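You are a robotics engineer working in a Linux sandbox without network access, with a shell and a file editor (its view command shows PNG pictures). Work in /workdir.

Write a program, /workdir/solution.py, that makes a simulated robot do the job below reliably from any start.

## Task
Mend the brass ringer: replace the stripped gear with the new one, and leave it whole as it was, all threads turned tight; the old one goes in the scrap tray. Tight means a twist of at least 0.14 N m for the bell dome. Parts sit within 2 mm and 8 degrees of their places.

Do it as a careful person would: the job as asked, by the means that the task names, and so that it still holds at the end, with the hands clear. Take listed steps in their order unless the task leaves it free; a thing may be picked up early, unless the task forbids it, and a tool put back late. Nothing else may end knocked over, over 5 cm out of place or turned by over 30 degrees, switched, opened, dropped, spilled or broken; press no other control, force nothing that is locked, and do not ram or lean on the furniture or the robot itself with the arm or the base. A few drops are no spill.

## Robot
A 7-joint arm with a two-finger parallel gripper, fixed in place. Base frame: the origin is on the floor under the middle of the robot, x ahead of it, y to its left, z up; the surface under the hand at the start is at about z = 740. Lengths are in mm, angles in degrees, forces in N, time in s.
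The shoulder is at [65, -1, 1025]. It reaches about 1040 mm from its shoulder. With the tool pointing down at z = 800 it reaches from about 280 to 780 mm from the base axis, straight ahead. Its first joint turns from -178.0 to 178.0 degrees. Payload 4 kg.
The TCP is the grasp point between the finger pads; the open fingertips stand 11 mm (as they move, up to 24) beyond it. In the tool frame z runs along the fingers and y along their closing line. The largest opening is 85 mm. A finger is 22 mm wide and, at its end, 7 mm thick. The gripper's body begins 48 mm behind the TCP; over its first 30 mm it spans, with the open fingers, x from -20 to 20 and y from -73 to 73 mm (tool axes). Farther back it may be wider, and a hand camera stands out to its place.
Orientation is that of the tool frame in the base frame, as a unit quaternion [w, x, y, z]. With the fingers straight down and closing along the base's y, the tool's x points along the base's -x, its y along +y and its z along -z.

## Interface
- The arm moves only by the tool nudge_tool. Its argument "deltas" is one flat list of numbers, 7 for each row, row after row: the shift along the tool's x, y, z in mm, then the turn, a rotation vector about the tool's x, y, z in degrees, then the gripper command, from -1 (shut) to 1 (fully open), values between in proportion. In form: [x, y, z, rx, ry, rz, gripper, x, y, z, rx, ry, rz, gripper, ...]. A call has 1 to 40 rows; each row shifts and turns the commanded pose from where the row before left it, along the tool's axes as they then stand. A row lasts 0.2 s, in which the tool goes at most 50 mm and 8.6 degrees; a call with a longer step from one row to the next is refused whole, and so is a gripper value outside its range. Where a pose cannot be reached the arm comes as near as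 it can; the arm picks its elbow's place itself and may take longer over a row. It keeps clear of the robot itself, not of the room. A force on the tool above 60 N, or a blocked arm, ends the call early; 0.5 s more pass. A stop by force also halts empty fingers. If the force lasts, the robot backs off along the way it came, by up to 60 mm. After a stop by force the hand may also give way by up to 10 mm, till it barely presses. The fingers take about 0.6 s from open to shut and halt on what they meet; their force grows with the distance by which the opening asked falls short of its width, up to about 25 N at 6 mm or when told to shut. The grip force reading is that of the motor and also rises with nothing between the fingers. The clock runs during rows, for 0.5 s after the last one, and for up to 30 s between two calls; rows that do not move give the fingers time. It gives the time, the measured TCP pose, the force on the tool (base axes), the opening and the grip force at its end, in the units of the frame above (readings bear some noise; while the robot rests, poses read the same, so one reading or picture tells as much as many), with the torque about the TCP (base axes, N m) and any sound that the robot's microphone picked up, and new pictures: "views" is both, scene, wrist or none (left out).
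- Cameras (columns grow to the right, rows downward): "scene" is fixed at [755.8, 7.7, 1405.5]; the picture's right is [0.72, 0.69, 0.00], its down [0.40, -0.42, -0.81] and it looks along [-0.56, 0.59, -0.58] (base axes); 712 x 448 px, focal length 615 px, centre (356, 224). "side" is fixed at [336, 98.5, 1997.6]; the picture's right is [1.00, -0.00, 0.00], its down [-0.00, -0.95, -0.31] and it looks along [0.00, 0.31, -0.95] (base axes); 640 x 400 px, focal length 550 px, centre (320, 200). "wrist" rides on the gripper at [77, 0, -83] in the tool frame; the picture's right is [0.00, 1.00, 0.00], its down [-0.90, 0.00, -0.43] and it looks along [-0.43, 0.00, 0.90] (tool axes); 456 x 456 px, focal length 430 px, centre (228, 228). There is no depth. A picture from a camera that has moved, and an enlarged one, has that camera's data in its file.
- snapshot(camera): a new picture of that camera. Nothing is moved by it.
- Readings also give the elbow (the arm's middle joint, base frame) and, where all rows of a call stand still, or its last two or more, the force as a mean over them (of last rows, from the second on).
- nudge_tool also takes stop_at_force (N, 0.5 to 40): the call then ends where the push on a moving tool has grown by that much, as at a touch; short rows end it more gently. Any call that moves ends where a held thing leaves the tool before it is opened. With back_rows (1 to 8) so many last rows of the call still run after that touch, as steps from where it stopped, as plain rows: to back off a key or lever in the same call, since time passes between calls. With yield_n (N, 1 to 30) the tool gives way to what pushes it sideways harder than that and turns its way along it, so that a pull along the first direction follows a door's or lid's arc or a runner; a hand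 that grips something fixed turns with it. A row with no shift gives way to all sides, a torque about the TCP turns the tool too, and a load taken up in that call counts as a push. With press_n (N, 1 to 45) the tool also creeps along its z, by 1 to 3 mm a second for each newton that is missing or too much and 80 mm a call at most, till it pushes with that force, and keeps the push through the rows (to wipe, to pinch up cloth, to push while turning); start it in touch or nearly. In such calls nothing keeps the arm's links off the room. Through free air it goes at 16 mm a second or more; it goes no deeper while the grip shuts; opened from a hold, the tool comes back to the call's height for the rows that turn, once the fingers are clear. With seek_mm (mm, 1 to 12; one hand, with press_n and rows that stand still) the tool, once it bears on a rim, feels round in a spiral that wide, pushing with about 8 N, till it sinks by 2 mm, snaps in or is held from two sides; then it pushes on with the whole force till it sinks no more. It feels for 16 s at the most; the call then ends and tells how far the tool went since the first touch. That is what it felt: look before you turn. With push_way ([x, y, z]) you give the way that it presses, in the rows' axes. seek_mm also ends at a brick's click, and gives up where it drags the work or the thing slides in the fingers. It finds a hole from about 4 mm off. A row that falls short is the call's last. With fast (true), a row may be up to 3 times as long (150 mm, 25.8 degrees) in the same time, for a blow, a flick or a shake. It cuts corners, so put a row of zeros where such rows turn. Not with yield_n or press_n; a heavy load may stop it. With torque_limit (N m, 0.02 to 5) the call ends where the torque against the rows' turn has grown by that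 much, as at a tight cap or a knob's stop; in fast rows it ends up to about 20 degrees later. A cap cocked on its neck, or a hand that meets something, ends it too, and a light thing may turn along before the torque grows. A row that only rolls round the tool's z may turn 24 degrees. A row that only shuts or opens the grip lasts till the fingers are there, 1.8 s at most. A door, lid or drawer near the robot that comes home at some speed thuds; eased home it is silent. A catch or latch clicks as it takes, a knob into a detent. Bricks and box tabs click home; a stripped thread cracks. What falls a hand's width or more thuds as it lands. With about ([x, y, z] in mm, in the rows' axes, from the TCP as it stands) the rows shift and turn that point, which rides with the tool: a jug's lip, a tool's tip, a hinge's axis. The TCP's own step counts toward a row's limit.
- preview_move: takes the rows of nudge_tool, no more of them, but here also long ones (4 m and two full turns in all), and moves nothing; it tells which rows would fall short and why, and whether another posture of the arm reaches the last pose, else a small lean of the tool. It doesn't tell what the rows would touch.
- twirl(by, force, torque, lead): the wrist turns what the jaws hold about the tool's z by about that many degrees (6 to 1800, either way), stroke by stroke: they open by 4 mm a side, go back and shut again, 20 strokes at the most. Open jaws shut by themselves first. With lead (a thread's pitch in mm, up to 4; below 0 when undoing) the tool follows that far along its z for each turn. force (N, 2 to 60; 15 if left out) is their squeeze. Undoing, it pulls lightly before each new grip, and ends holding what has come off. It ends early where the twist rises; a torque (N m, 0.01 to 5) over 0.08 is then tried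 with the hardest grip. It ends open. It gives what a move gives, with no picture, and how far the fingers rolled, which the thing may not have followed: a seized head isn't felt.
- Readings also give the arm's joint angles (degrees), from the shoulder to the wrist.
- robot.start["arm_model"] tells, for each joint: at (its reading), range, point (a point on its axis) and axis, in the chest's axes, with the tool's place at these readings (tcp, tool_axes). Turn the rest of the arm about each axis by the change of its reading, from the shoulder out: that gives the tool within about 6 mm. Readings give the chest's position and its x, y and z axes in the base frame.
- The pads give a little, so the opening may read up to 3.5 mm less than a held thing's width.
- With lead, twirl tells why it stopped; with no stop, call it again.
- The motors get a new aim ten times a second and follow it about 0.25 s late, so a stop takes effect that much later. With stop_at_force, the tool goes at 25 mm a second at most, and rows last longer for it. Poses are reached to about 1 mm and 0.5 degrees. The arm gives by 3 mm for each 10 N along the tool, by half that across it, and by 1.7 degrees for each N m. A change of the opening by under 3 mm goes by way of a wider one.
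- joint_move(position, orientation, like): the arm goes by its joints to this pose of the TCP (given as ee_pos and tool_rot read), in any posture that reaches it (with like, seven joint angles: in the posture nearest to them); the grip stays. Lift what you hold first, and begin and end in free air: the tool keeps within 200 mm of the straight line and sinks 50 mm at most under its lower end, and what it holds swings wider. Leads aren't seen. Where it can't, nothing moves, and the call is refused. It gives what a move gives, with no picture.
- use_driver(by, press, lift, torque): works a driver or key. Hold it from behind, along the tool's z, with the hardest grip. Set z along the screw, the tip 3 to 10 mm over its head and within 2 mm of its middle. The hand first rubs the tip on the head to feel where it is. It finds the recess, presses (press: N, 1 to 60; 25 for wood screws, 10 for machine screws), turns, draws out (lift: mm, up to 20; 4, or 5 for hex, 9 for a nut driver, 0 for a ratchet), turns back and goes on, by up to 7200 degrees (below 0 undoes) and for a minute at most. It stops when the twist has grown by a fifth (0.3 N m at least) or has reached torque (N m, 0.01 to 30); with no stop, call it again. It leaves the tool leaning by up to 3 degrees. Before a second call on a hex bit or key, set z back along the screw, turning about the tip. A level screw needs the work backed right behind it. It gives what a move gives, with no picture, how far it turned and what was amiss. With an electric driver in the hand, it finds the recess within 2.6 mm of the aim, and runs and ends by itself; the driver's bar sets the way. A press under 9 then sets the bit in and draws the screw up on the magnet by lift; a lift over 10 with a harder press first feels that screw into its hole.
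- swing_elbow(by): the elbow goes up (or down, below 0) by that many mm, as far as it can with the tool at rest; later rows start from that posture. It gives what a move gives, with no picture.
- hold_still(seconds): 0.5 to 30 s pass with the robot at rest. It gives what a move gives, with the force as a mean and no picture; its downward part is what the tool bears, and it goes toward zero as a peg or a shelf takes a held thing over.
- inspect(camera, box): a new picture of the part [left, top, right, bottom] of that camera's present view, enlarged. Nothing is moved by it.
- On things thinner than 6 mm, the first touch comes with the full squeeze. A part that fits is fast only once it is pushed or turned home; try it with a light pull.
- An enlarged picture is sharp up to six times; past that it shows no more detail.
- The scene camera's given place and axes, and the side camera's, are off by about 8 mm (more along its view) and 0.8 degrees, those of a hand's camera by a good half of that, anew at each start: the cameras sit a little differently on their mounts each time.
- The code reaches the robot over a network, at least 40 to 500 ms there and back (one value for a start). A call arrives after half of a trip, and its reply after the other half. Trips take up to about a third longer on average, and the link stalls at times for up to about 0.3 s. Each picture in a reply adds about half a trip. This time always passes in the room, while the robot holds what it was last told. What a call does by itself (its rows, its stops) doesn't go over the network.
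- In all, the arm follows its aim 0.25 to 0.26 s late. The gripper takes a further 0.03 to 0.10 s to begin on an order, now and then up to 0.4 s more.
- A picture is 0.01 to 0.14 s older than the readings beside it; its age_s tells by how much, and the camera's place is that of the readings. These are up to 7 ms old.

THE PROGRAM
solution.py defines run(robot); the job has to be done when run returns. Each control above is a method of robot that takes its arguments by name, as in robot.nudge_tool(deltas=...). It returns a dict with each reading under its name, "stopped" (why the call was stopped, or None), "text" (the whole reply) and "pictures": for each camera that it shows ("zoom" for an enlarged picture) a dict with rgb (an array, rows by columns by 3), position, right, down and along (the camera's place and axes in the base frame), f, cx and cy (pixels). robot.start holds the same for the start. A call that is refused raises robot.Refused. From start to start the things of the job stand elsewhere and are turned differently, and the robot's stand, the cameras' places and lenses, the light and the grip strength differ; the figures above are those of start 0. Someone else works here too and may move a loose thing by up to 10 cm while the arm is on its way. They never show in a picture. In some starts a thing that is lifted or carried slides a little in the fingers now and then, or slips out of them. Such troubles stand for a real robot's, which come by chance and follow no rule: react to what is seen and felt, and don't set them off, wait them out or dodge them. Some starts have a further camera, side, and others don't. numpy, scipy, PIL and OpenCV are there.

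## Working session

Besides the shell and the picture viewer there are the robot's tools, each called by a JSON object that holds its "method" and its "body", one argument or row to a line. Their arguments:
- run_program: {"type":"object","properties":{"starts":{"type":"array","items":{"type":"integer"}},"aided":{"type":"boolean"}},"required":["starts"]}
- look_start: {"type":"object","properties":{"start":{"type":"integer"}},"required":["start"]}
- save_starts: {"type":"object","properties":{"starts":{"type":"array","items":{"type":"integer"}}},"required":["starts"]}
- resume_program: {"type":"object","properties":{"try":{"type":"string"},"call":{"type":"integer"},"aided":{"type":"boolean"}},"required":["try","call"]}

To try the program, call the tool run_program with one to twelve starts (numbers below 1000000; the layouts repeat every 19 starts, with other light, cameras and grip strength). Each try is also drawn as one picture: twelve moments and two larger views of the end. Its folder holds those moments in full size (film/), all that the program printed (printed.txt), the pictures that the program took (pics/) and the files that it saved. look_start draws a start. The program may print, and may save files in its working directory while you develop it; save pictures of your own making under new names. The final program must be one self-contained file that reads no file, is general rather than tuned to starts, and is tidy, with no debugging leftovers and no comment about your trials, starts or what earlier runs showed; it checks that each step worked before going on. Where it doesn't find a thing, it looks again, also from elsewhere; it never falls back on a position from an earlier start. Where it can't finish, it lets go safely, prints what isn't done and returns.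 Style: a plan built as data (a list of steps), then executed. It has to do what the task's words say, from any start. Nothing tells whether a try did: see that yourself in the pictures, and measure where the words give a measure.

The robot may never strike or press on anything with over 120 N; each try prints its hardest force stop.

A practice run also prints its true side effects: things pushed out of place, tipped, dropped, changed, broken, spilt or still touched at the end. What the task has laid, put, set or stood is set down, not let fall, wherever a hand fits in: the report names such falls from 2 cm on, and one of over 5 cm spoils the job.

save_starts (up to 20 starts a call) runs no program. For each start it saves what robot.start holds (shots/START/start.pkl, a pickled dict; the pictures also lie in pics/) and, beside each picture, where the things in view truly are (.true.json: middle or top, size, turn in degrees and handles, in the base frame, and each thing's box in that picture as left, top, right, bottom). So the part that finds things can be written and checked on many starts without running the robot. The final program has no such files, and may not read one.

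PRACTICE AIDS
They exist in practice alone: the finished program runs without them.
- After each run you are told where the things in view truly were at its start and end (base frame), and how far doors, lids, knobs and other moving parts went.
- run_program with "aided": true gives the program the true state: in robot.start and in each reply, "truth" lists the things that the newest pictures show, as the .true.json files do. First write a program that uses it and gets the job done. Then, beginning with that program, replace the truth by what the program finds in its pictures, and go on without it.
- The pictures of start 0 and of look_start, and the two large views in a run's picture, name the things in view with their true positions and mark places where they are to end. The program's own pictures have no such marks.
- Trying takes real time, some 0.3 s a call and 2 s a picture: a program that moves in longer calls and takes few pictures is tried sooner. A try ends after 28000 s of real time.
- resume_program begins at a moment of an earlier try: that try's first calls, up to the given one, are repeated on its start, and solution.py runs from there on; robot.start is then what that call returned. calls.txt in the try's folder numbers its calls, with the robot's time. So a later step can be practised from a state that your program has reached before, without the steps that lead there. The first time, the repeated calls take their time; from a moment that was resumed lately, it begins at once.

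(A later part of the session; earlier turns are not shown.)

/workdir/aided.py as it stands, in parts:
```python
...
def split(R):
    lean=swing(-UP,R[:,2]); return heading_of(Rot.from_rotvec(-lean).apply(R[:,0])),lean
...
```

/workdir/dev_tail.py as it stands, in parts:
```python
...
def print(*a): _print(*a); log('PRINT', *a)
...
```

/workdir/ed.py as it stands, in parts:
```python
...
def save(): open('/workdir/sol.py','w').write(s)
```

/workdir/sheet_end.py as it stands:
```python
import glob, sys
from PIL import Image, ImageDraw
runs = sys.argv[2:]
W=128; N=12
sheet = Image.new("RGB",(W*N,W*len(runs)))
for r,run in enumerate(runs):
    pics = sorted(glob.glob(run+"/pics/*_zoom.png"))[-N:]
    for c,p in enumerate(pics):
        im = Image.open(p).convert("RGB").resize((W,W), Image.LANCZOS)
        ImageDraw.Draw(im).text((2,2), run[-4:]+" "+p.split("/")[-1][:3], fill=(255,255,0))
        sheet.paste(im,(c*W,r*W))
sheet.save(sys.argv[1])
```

View /workdir/end_5006.png

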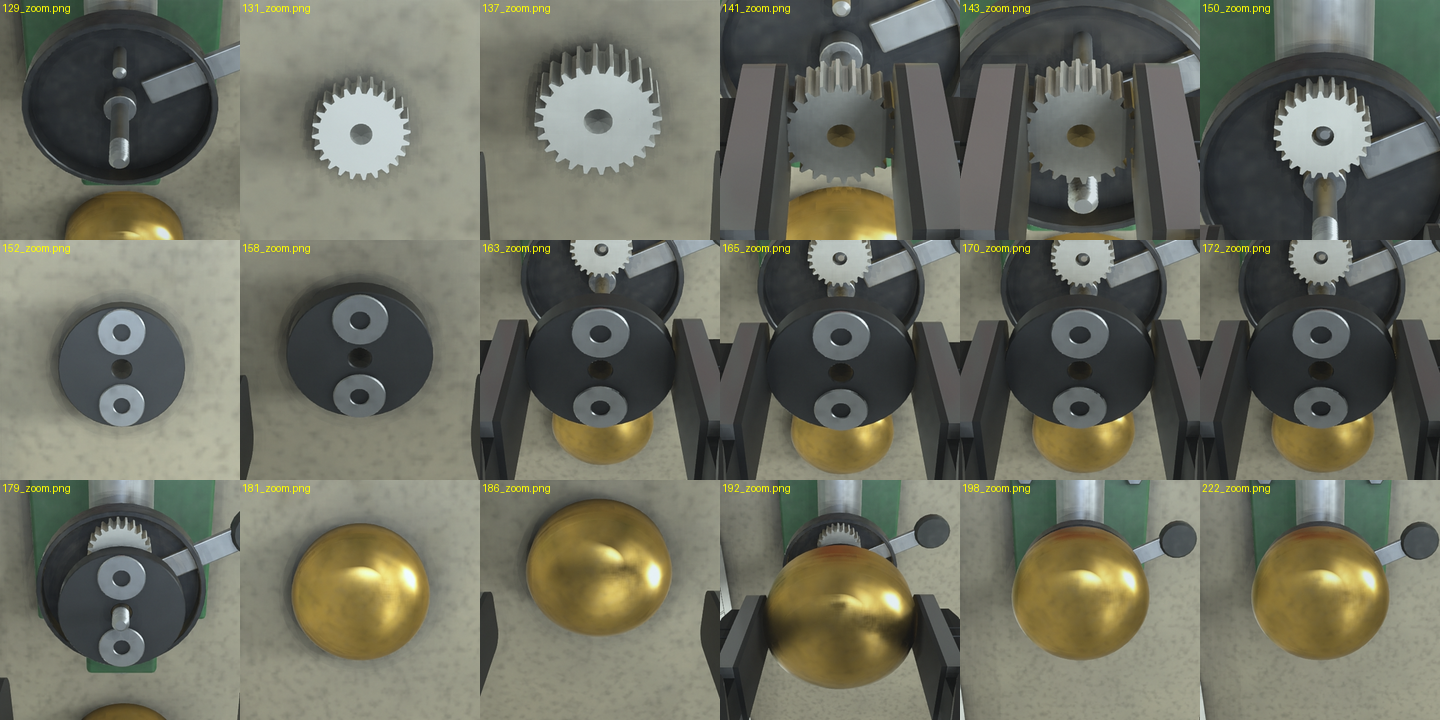

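View /workdir/runs/064_start5006/film.png

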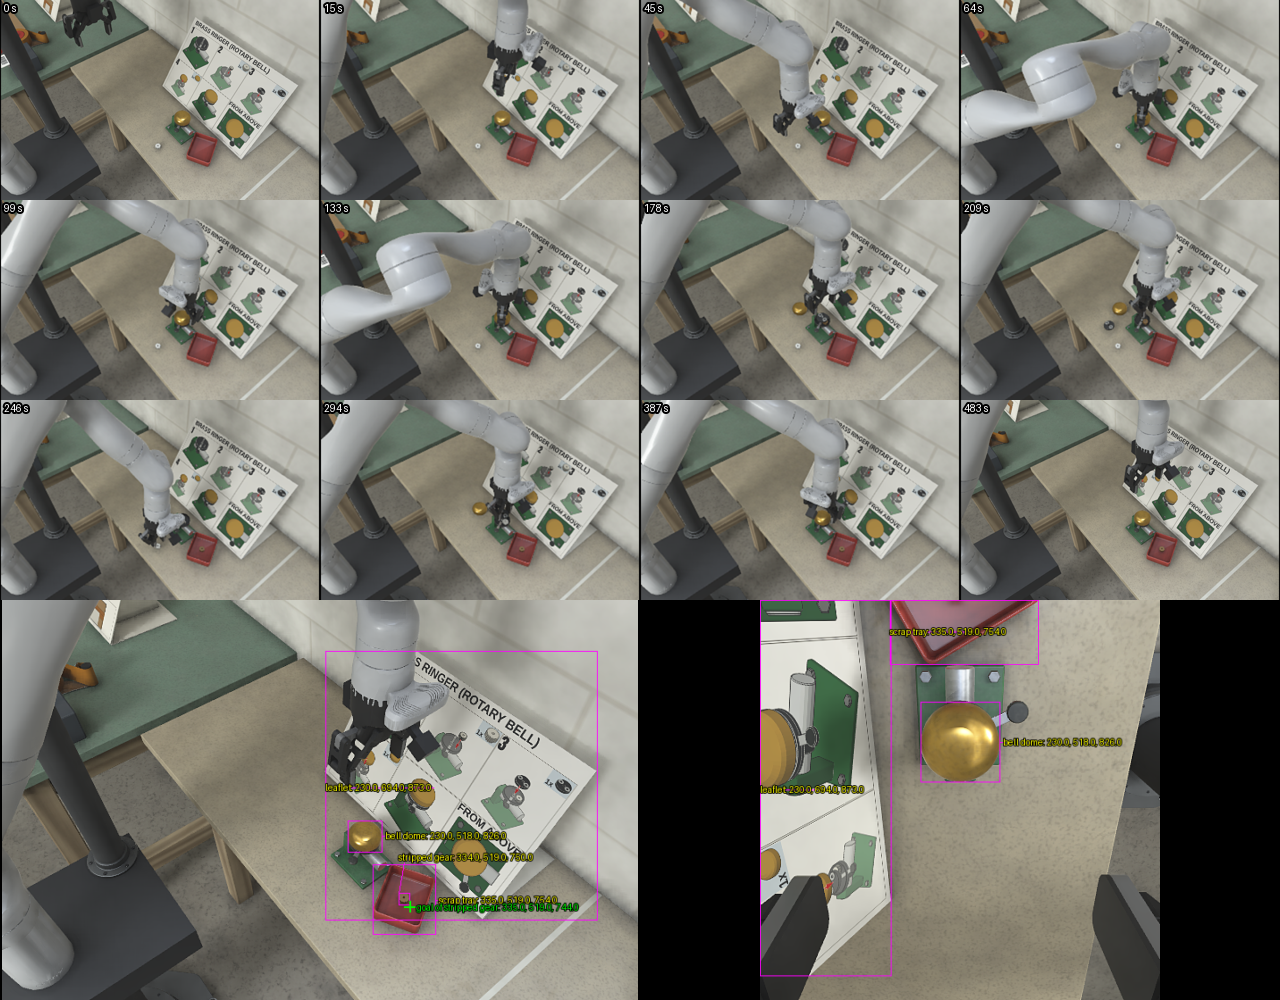

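View /workdir/end_e.png

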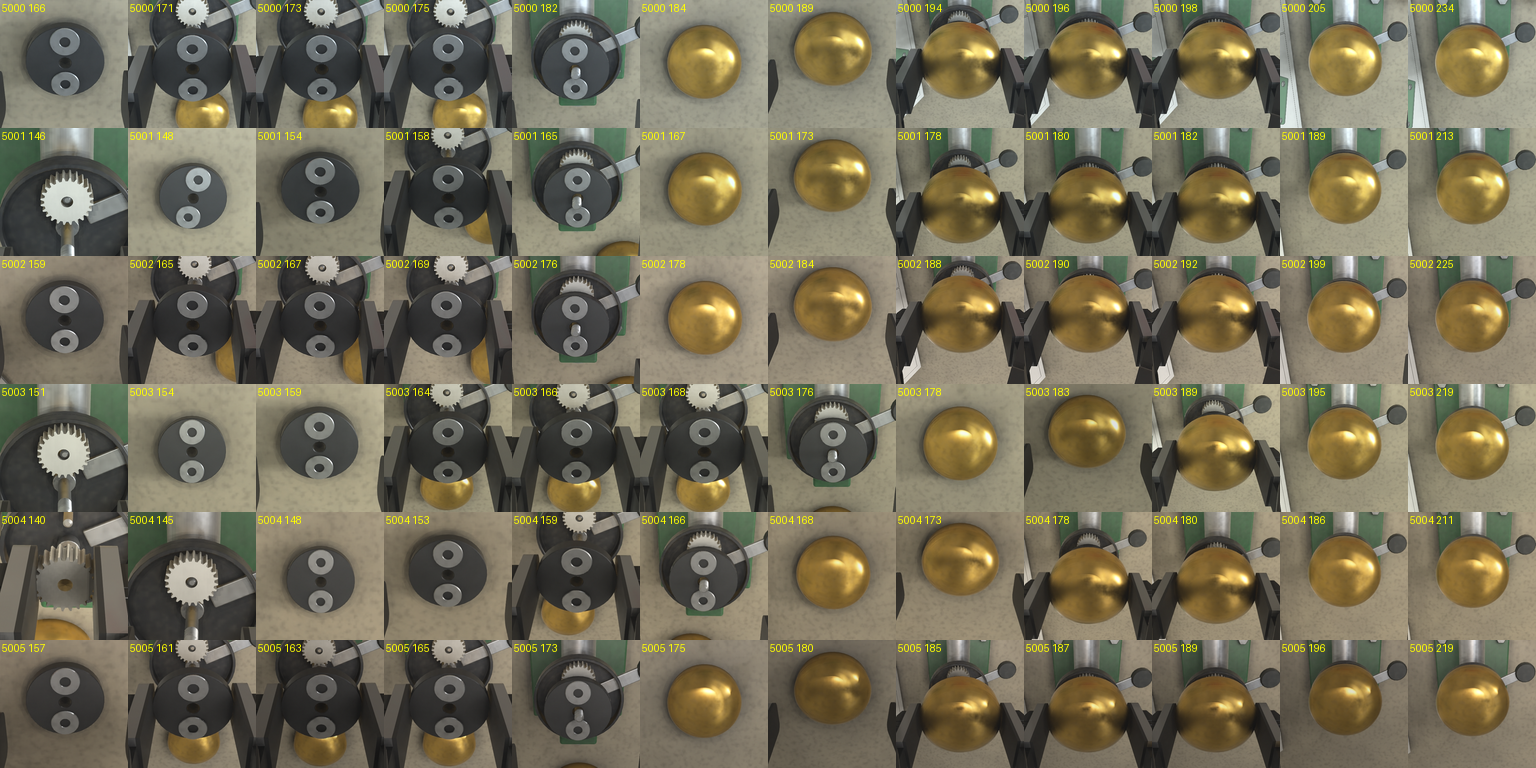

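View /workdir/end_f.png

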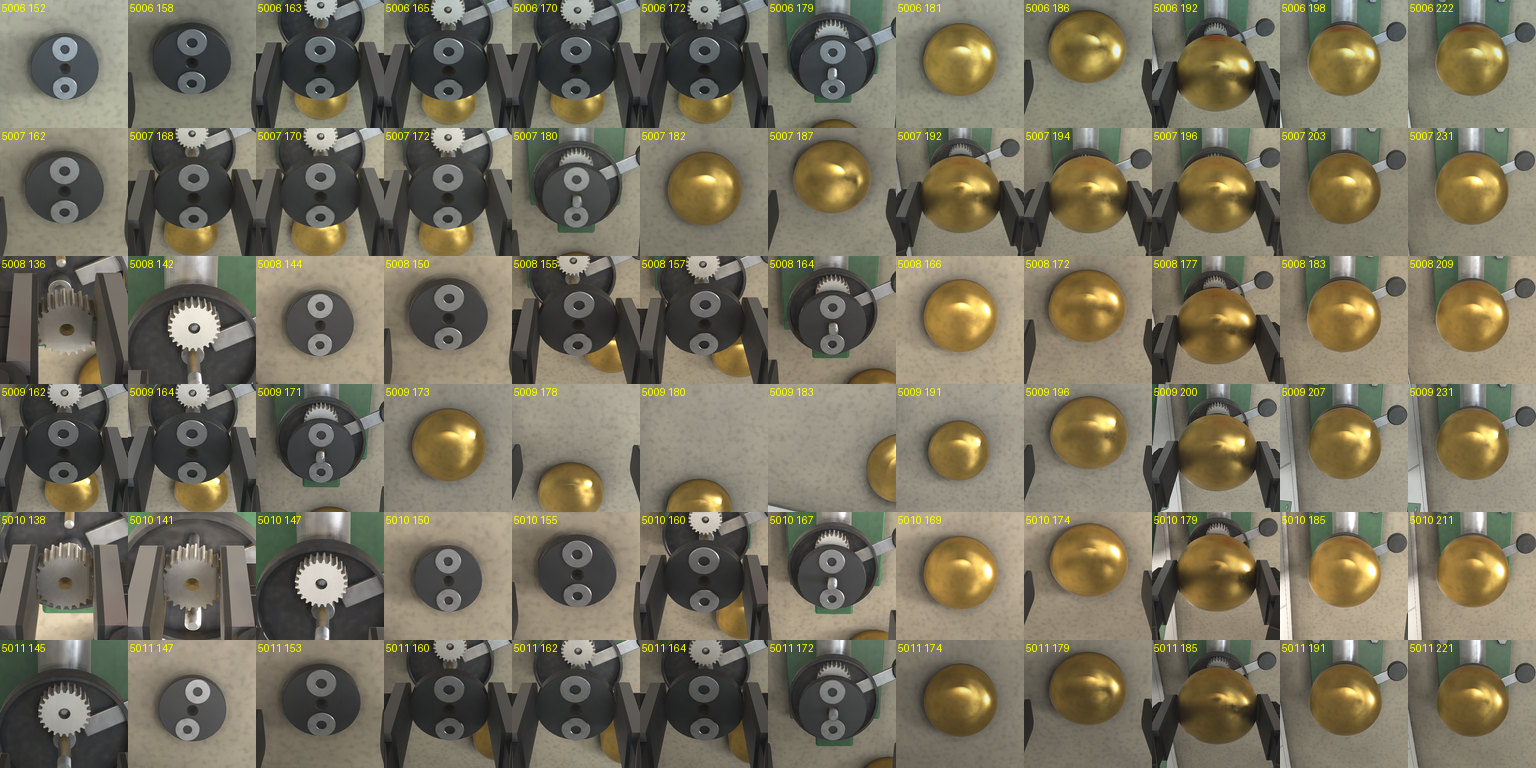

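{"method": "run_program", "body": {
  "starts": [5012,5013,5014,5015,5016,5017,5018,5019,5020,5021,5022,5023]
}}

```text
start 5012: the program ran to its end; ended at 578 s after 209 calls; force stops 0; side effects: none; picture: runs/065_start5012/film.png
truly, at the start (base frame, mm): new gear middle [423.0, 487.0, 746.0], turned -149.0 degrees; bell dome middle [330.0, 568.0, 826.0], turned 0.0 degrees; scrap tray top [537.0, 570.0, 744.0], turned -171.0 degrees
truly, at the end (base frame, mm): new gear middle [346.0, 568.0, 812.0], turned -148.0 degrees; bell dome middle [330.0, 568.0, 826.0], turned 57.0 degrees; stripped gear middle [536.0, 572.0, 750.0], turned -116.0 degrees; scrap tray top [538.0, 570.0, 744.0], turned -171.0 degrees; leaflet middle [334.0, 744.0, 873.0], turned -2.0 degrees; scrap tray middle [538.0, 570.0, 754.0], turned -171.0 degrees; swarf magnet middle [695.0, 503.0, 751.0], turned 0.0 degrees
put the stripped gear in the scrap tray: the stripped gear has left the fingers
The ringer is mended.

start 5013: the program ran to its end; ended at 477 s after 183 calls; force stops 0; side effects: none; picture: runs/065_start5013/film.png
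truly, at the start (base frame, mm): new gear middle [425.0, 397.0, 746.0], turned 11.0 degrees; bell dome middle [330.0, 468.0, 826.0], turned 0.0 degrees; scrap tray top [535.0, 433.0, 744.0], turned 0.0 degrees; leaflet middle [271.0, 627.0, 873.0], turned -2.0 degrees; scrap tray middle [535.0, 433.0, 754.0], turned 0.0 degrees
truly, at the end (base frame, mm): new gear middle [345.0, 468.0, 812.0], turned 10.0 degrees; bell dome middle [330.0, 468.0, 826.0], turned 61.0 degrees; stripped gear middle [534.0, 435.0, 750.0], turned -75.0 degrees; scrap tray top [535.0, 433.0, 744.0], turned 0.0 degrees; leaflet middle [271.0, 627.0, 873.0], turned -2.0 degrees; scrap tray middle [535.0, 433.0, 754.0], turned 0.0 degrees; swarf magnet middle [695.0, 403.0, 751.0], turned 0.0 degrees
The ringer is mended.

start 5014: the program ran to its end; ended at 601 s after 205 calls; force stops 0; side effects: none; picture: runs/065_start5014/film.png
truly, at the start (base frame, mm): new gear middle [363.0, -618.0, 746.0], turned 179.0 degrees; bell dome middle [522.0, -423.0, 826.0], turned -135.0 degrees; scrap tray top [382.0, -451.0, 744.0], turned -79.0 degrees
truly, at the end (base frame, mm): new gear middle [511.0, -434.0, 812.0], turned 179.0 degrees; bell dome middle [522.0, -423.0, 826.0], turned -76.0 degrees; stripped gear middle [381.0, -452.0, 750.0], turned -150.0 degrees; scrap tray top [382.0, -451.0, 744.0], turned -79.0 degrees; leaflet middle [649.0, -538.0, 873.0], turned -138.0 degrees; scrap tray middle [382.0, -451.0, 754.0], turned -79.0 degrees; swarf magnet middle [218.0, -635.0, 751.0], turned -135.0 degrees
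The ringer is mended.

start 5015: the program ran to its end; ended at 575 s after 206 calls; force stops 0; side effects: none; picture: runs/065_start5015/film.png
truly, at the start (base frame, mm): new gear middle [168.0, 388.0, 746.0], turned -95.0 degrees; bell dome middle [230.0, 468.0, 826.0], turned 0.0 degrees; scrap tray top [406.0, 461.0, 744.0], turned -115.0 degrees; leaflet middle [230.0, 644.0, 873.0], turned 0.0 degrees; scrap tray middle [406.0, 461.0, 754.0], turned -115.0 degrees
truly, at the end (base frame, mm): new gear middle [246.0, 468.0, 812.0], turned -110.0 degrees; bell dome middle [230.0, 468.0, 826.0], turned 39.0 degrees; stripped gear middle [405.0, 462.0, 750.0], turned -15.0 degrees; scrap tray top [406.0, 461.0, 744.0], turned -115.0 degrees; leaflet middle [230.0, 644.0, 873.0], turned 0.0 degrees; scrap tray middle [406.0, 461.0, 754.0], turned -115.0 degrees; swarf magnet middle [595.0, 403.0, 751.0], turned 0.0 degrees
fit the striker: the striker is no longer where it was
The ringer is mended.

start 5016: the program ran to its end; ended at 762 s after 280 calls; force stops 0; side effects: none; picture: runs/065_start5016/film.png
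truly, at the start (base frame, mm): new gear middle [302.0, 490.0, 746.0], turned 43.0 degrees; bell dome middle [280.0, 568.0, 826.0], turned 0.0 degrees; scrap tray top [485.0, 533.0, 744.0], turned 0.0 degrees; scrap tray middle [485.0, 533.0, 754.0], turned 0.0 degrees; leaflet middle [293.0, 744.0, 873.0], turned -1.0 degrees
truly, at the end (base frame, mm): new gear middle [295.0, 568.0, 812.0], turned 114.0 degrees; bell dome middle [280.0, 568.0, 826.0], turned -5.0 degrees; stripped gear middle [486.0, 531.0, 750.0], turned -75.0 degrees; scrap tray top [485.0, 533.0, 744.0], turned 0.0 degrees; leaflet middle [293.0, 746.0, 873.0], turned -1.0 degrees; scrap tray middle [485.0, 533.0, 754.0], turned 0.0 degrees; swarf magnet middle [645.0, 503.0, 751.0], turned 0.0 degrees
set the dome aside: the dome has left the fingers
set the dome aside: the fingers met something on their way to the dome
set the striker aside: the striker has left the fingers
put the dome on and screw it tight: the dome has shifted in the fingers
The ringer is mended.

start 5017: the program ran to its end; ended at 536 s after 210 calls; force stops 0; side effects: none; picture: runs/065_start5017/film.png
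truly, at the start (base frame, mm): new gear middle [297.0, 423.0, 747.0], turned 2.0 degrees; bell dome middle [330.0, 468.0, 826.0], turned 0.0 degrees; scrap tray top [475.0, 483.0, 744.0], turned -6.0 degrees; leaflet middle [330.0, 644.0, 873.0], turned 0.0 degrees; scrap tray middle [475.0, 483.0, 754.0], turned -6.0 degrees
truly, at the end (base frame, mm): new gear middle [346.0, 468.0, 812.0], turned -13.0 degrees; bell dome middle [330.0, 468.0, 826.0], turned 3.0 degrees; stripped gear middle [477.0, 483.0, 750.0], turned -75.0 degrees; scrap tray top [475.0, 483.0, 744.0], turned -6.0 degrees; leaflet middle [330.0, 644.0, 873.0], turned 0.0 degrees; scrap tray middle [475.0, 483.0, 754.0], turned -6.0 degrees; swarf magnet middle [695.0, 403.0, 751.0], turned 0.0 degrees
The ringer is mended.

start 5018: the program ran to its end; ended at 601 s after 231 calls; force stops 0; side effects: none; picture: runs/065_start5018/film.png
truly, at the start (base frame, mm): new gear middle [290.0, 506.0, 746.0], turned -176.0 degrees; bell dome middle [280.0, 568.0, 826.0], turned 0.0 degrees; scrap tray top [428.0, 499.0, 744.0], turned 84.0 degrees
truly, at the end (base frame, mm): new gear middle [295.0, 568.0, 812.0], turned -178.0 degrees; bell dome middle [280.0, 568.0, 826.0], turned 34.0 degrees; stripped gear middle [428.0, 498.0, 750.0], turned -15.0 degrees; scrap tray top [428.0, 499.0, 744.0], turned 84.0 degrees; leaflet middle [219.0, 733.0, 873.0], turned 4.0 degrees; scrap tray middle [428.0, 499.0, 754.0], turned 84.0 degrees; swarf magnet middle [645.0, 503.0, 751.0], turned 0.0 degrees
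fit the striker: the striker is no longer where it was
The ringer is mended.

start 5019: the program ran to its end; ended at 642 s after 209 calls; force stops 0; side effects: none; picture: runs/065_start5019/film.png
truly, at the start (base frame, mm): new gear middle [271.0, 391.0, 746.0], turned -52.0 degrees; bell dome middle [330.0, 418.0, 826.0], turned 0.0 degrees; scrap tray top [427.0, 355.0, 744.0], turned -34.0 degrees; scrap tray middle [427.0, 355.0, 754.0], turned -34.0 degrees; leaflet middle [398.0, 576.0, 873.0], turned 1.0 degrees
truly, at the end (base frame, mm): new gear middle [346.0, 418.0, 812.0], turned 111.0 degrees; bell dome middle [330.0, 418.0, 826.0], turned 68.0 degrees; stripped gear middle [427.0, 354.0, 752.0], turned 165.0 degrees; scrap tray top [427.0, 355.0, 744.0], turned -34.0 degrees; leaflet middle [398.0, 576.0, 873.0], turned 1.0 degrees; scrap tray middle [427.0, 355.0, 754.0], turned -34.0 degrees; swarf magnet middle [695.0, 353.0, 751.0], turned 0.0 degrees
put the stripped gear in the scrap tray: the stripped gear has left the fingers
The ringer is mended.

start 5020: the program ran to its end; ended at 586 s after 213 calls; force stops 0; side effects: none; picture: runs/065_start5020/film.png
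truly, at the start (base frame, mm): new gear middle [249.0, -321.0, 746.0], turned 150.0 degrees; bell dome middle [368.0, -330.0, 826.0], turned -90.0 degrees; scrap tray top [351.0, -475.0, 744.0], turned -40.0 degrees
truly, at the end (base frame, mm): new gear middle [368.0, -346.0, 812.0], turned 144.0 degrees; bell dome middle [368.0, -330.0, 826.0], turned -29.0 degrees; stripped gear middle [353.0, -473.0, 750.0], turned -105.0 degrees; scrap tray top [351.0, -475.0, 744.0], turned -40.0 degrees; leaflet middle [543.0, -338.0, 873.0], turned -90.0 degrees; scrap tray middle [351.0, -475.0, 754.0], turned -40.0 degrees; swarf magnet middle [303.0, -695.0, 751.0], turned -90.0 degrees
fit the new gear: the new gear is no longer where it was
The ringer is mended.

start 5021: the program ran to its end; ended at 525 s after 196 calls; force stops 0; side effects: none; picture: runs/065_start5021/film.png
truly, at the start (base frame, mm): new gear middle [238.0, 457.0, 746.0], turned -73.0 degrees; bell dome middle [330.0, 418.0, 826.0], turned 0.0 degrees; scrap tray top [463.0, 335.0, 744.0], turned -42.0 degrees; leaflet middle [369.0, 593.0, 873.0], turned 2.0 degrees
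truly, at the end (base frame, mm): bell dome middle [330.0, 418.0, 826.0], turned 66.0 degrees; stripped gear middle [463.0, 334.0, 750.0], turned 30.0 degrees; scrap tray top [463.0, 335.0, 744.0], turned -42.0 degrees; leaflet middle [369.0, 593.0, 873.0], turned 2.0 degrees; scrap tray middle [463.0, 335.0, 754.0], turned -42.0 degrees; swarf magnet middle [695.0, 353.0, 751.0], turned 0.0 degrees
The ringer is mended.

start 5022: the program ran to its end; ended at 500 s after 181 calls; force stops 0; side effects: none; picture: runs/065_start5022/film.png
truly, at the start (base frame, mm): new gear middle [461.0, 402.0, 746.0], turned 57.0 degrees; bell dome middle [330.0, 518.0, 826.0], turned 0.0 degrees; scrap tray top [535.0, 483.0, 744.0], turned 0.0 degrees
truly, at the end (base frame, mm): new gear middle [346.0, 518.0, 812.0], turned 57.0 degrees; bell dome middle [330.0, 518.0, 826.0], turned 60.0 degrees; stripped gear middle [538.0, 481.0, 750.0], turned -75.0 degrees; scrap tray top [535.0, 483.0, 744.0], turned 0.0 degrees; leaflet middle [400.0, 691.0, 873.0], turned 2.0 degrees; scrap tray middle [535.0, 483.0, 754.0], turned 0.0 degrees; swarf magnet middle [695.0, 453.0, 751.0], turned 0.0 degrees
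The ringer is mended.

start 5023: the program ran to its end; ended at 590 s after 222 calls; force stops 0; side effects: none; picture: runs/065_start5023/film.png
truly, at the start (base frame, mm): new gear middle [517.0, 52.0, 746.0], turned 122.0 degrees; bell dome middle [529.0, 133.0, 826.0], turned -45.0 degrees; scrap tray top [618.0, -24.0, 744.0], turned 11.0 degrees; scrap tray middle [618.0, -24.0, 754.0], turned 11.0 degrees; leaflet middle [640.0, 275.0, 873.0], turned -45.0 degrees
truly, at the end (base frame, mm): new gear middle [540.0, 122.0, 812.0], turned 170.0 degrees; bell dome middle [529.0, 133.0, 826.0], turned 32.0 degrees; stripped gear middle [619.0, -25.0, 750.0], turned -60.0 degrees; scrap tray top [618.0, -24.0, 744.0], turned 11.0 degrees; leaflet middle [640.0, 275.0, 873.0], turned -45.0 degrees; scrap tray middle [618.0, -24.0, 754.0], turned 11.0 degrees
The ringer is mended.
```

```bash
cd /workdir && python3 sheet_end.py end_g.png runs/065_start501[2-7] && python3 sheet_end.py end_h.png runs/065_start501[89] runs/065_start502[0-3] && python3 - <<'EOF'
import glob
from PIL import Image, ImageDraw
pics = sorted(glob.glob("/workdir/runs/065_start5016/pics/*.png"))[15:]
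print(len(pics))
W=150; C=10
sheet = Image.new("RGB",(W*C,W*((len(pics)+C-1)//C)))
for i,p in enumerate(pics):
    im = Image.open(p).convert("RGB").resize((W,W), Image.LANCZOS)
    ImageDraw.Draw(im).text((2,2), p.split("/")[-1], fill=(255,255,0))
    sheet.paste(im,((i%C)*W,(i//C)*W))
sheet.save("/workdir/end_5016.png")
EOF
cmp solution.py runs/065_start5016/solution.py && echo same
```

```text
49
same
```

View /workdir/end_5016.png

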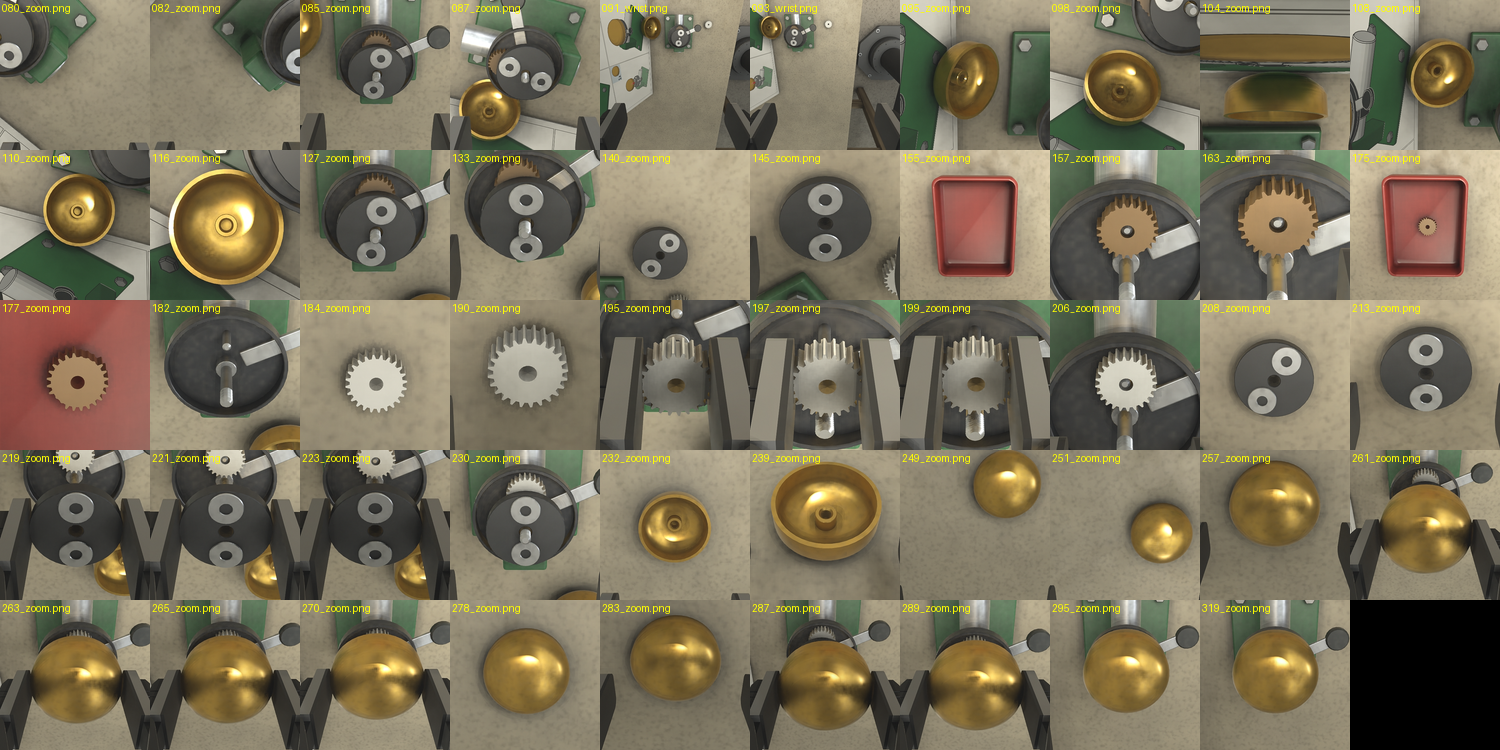

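View /workdir/runs/065_start5016/film.png

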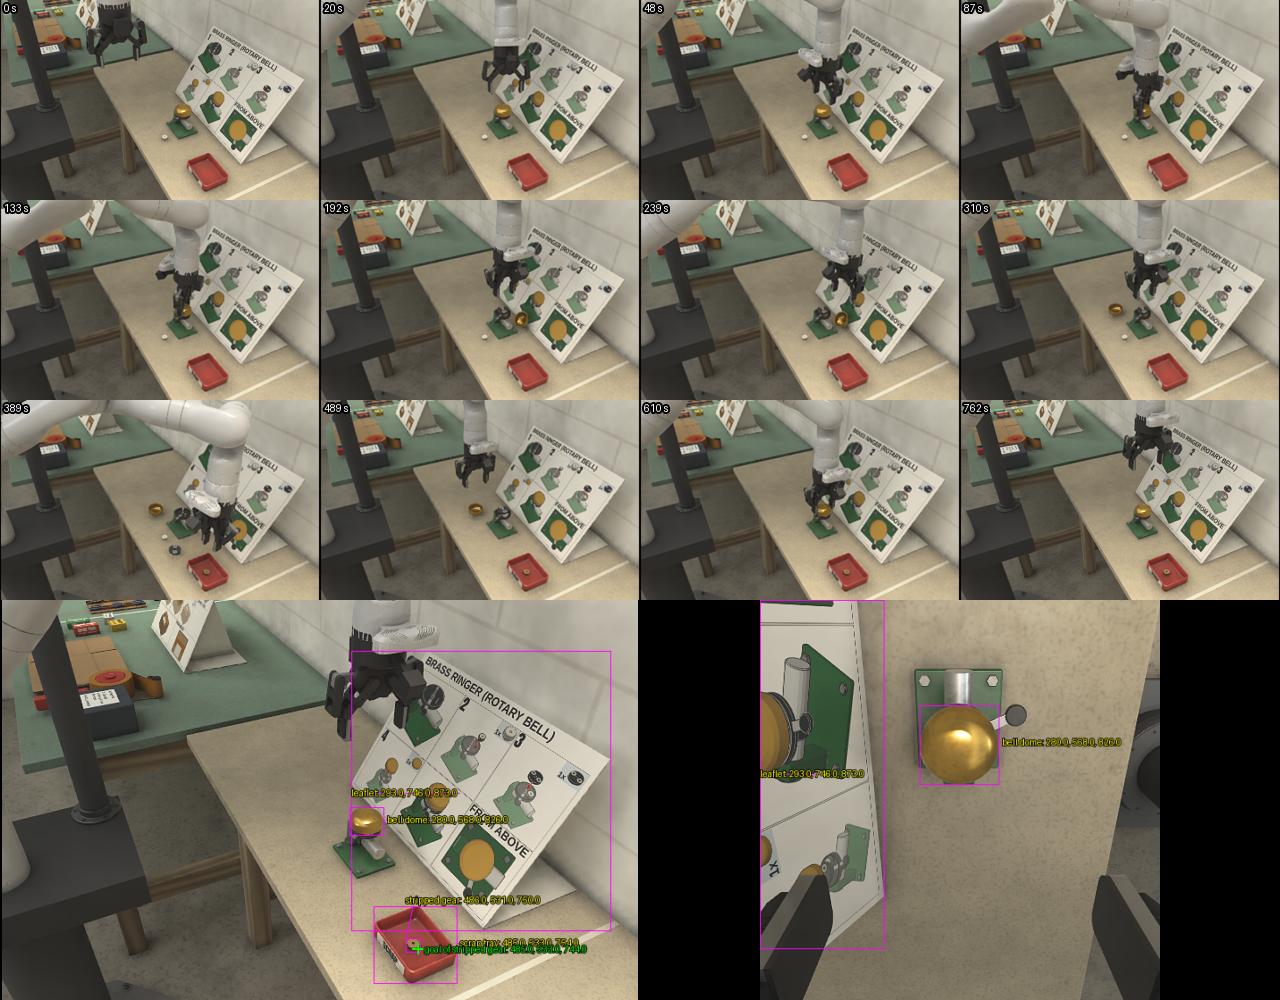

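View /workdir/end_g.png

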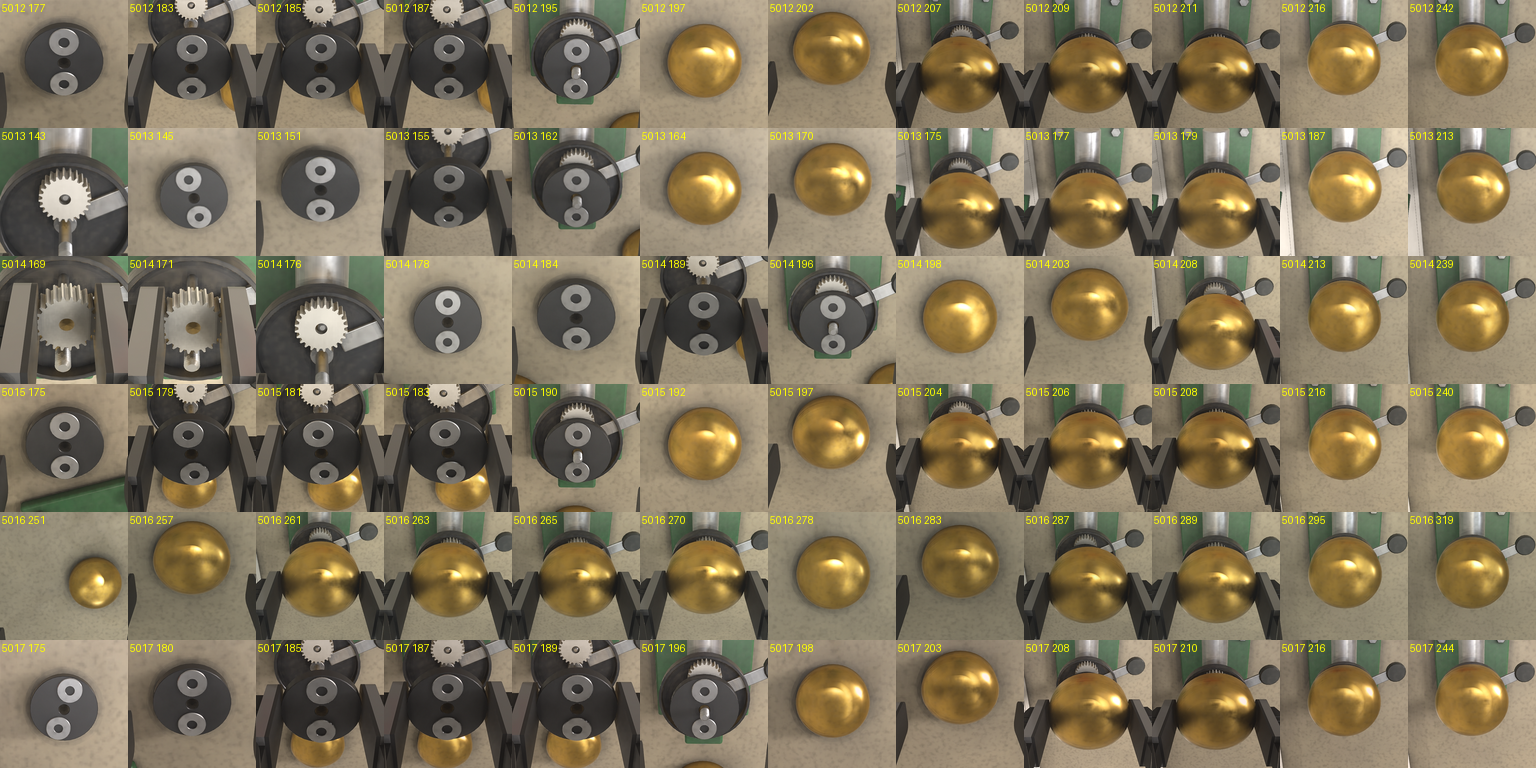

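View /workdir/end_h.png

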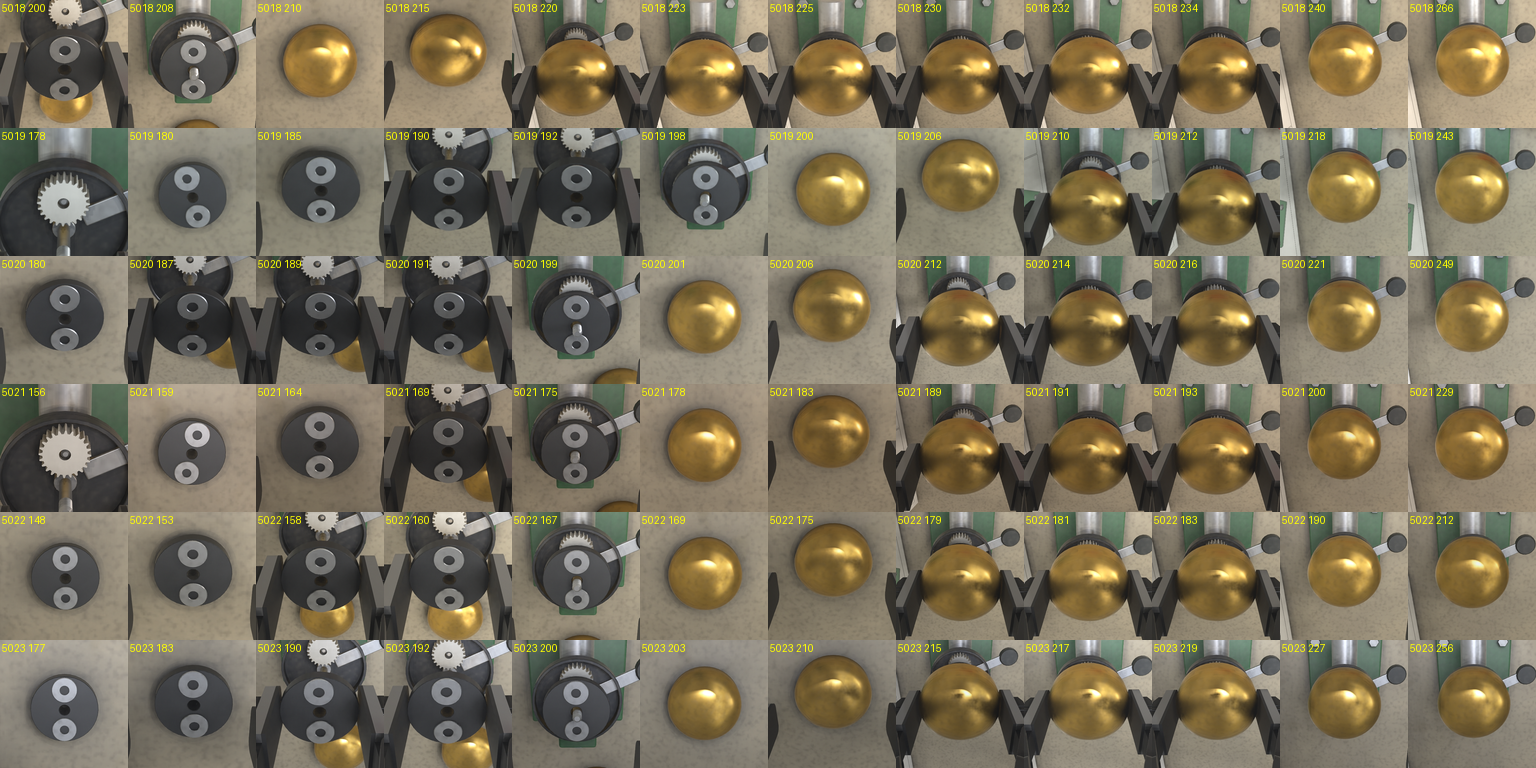

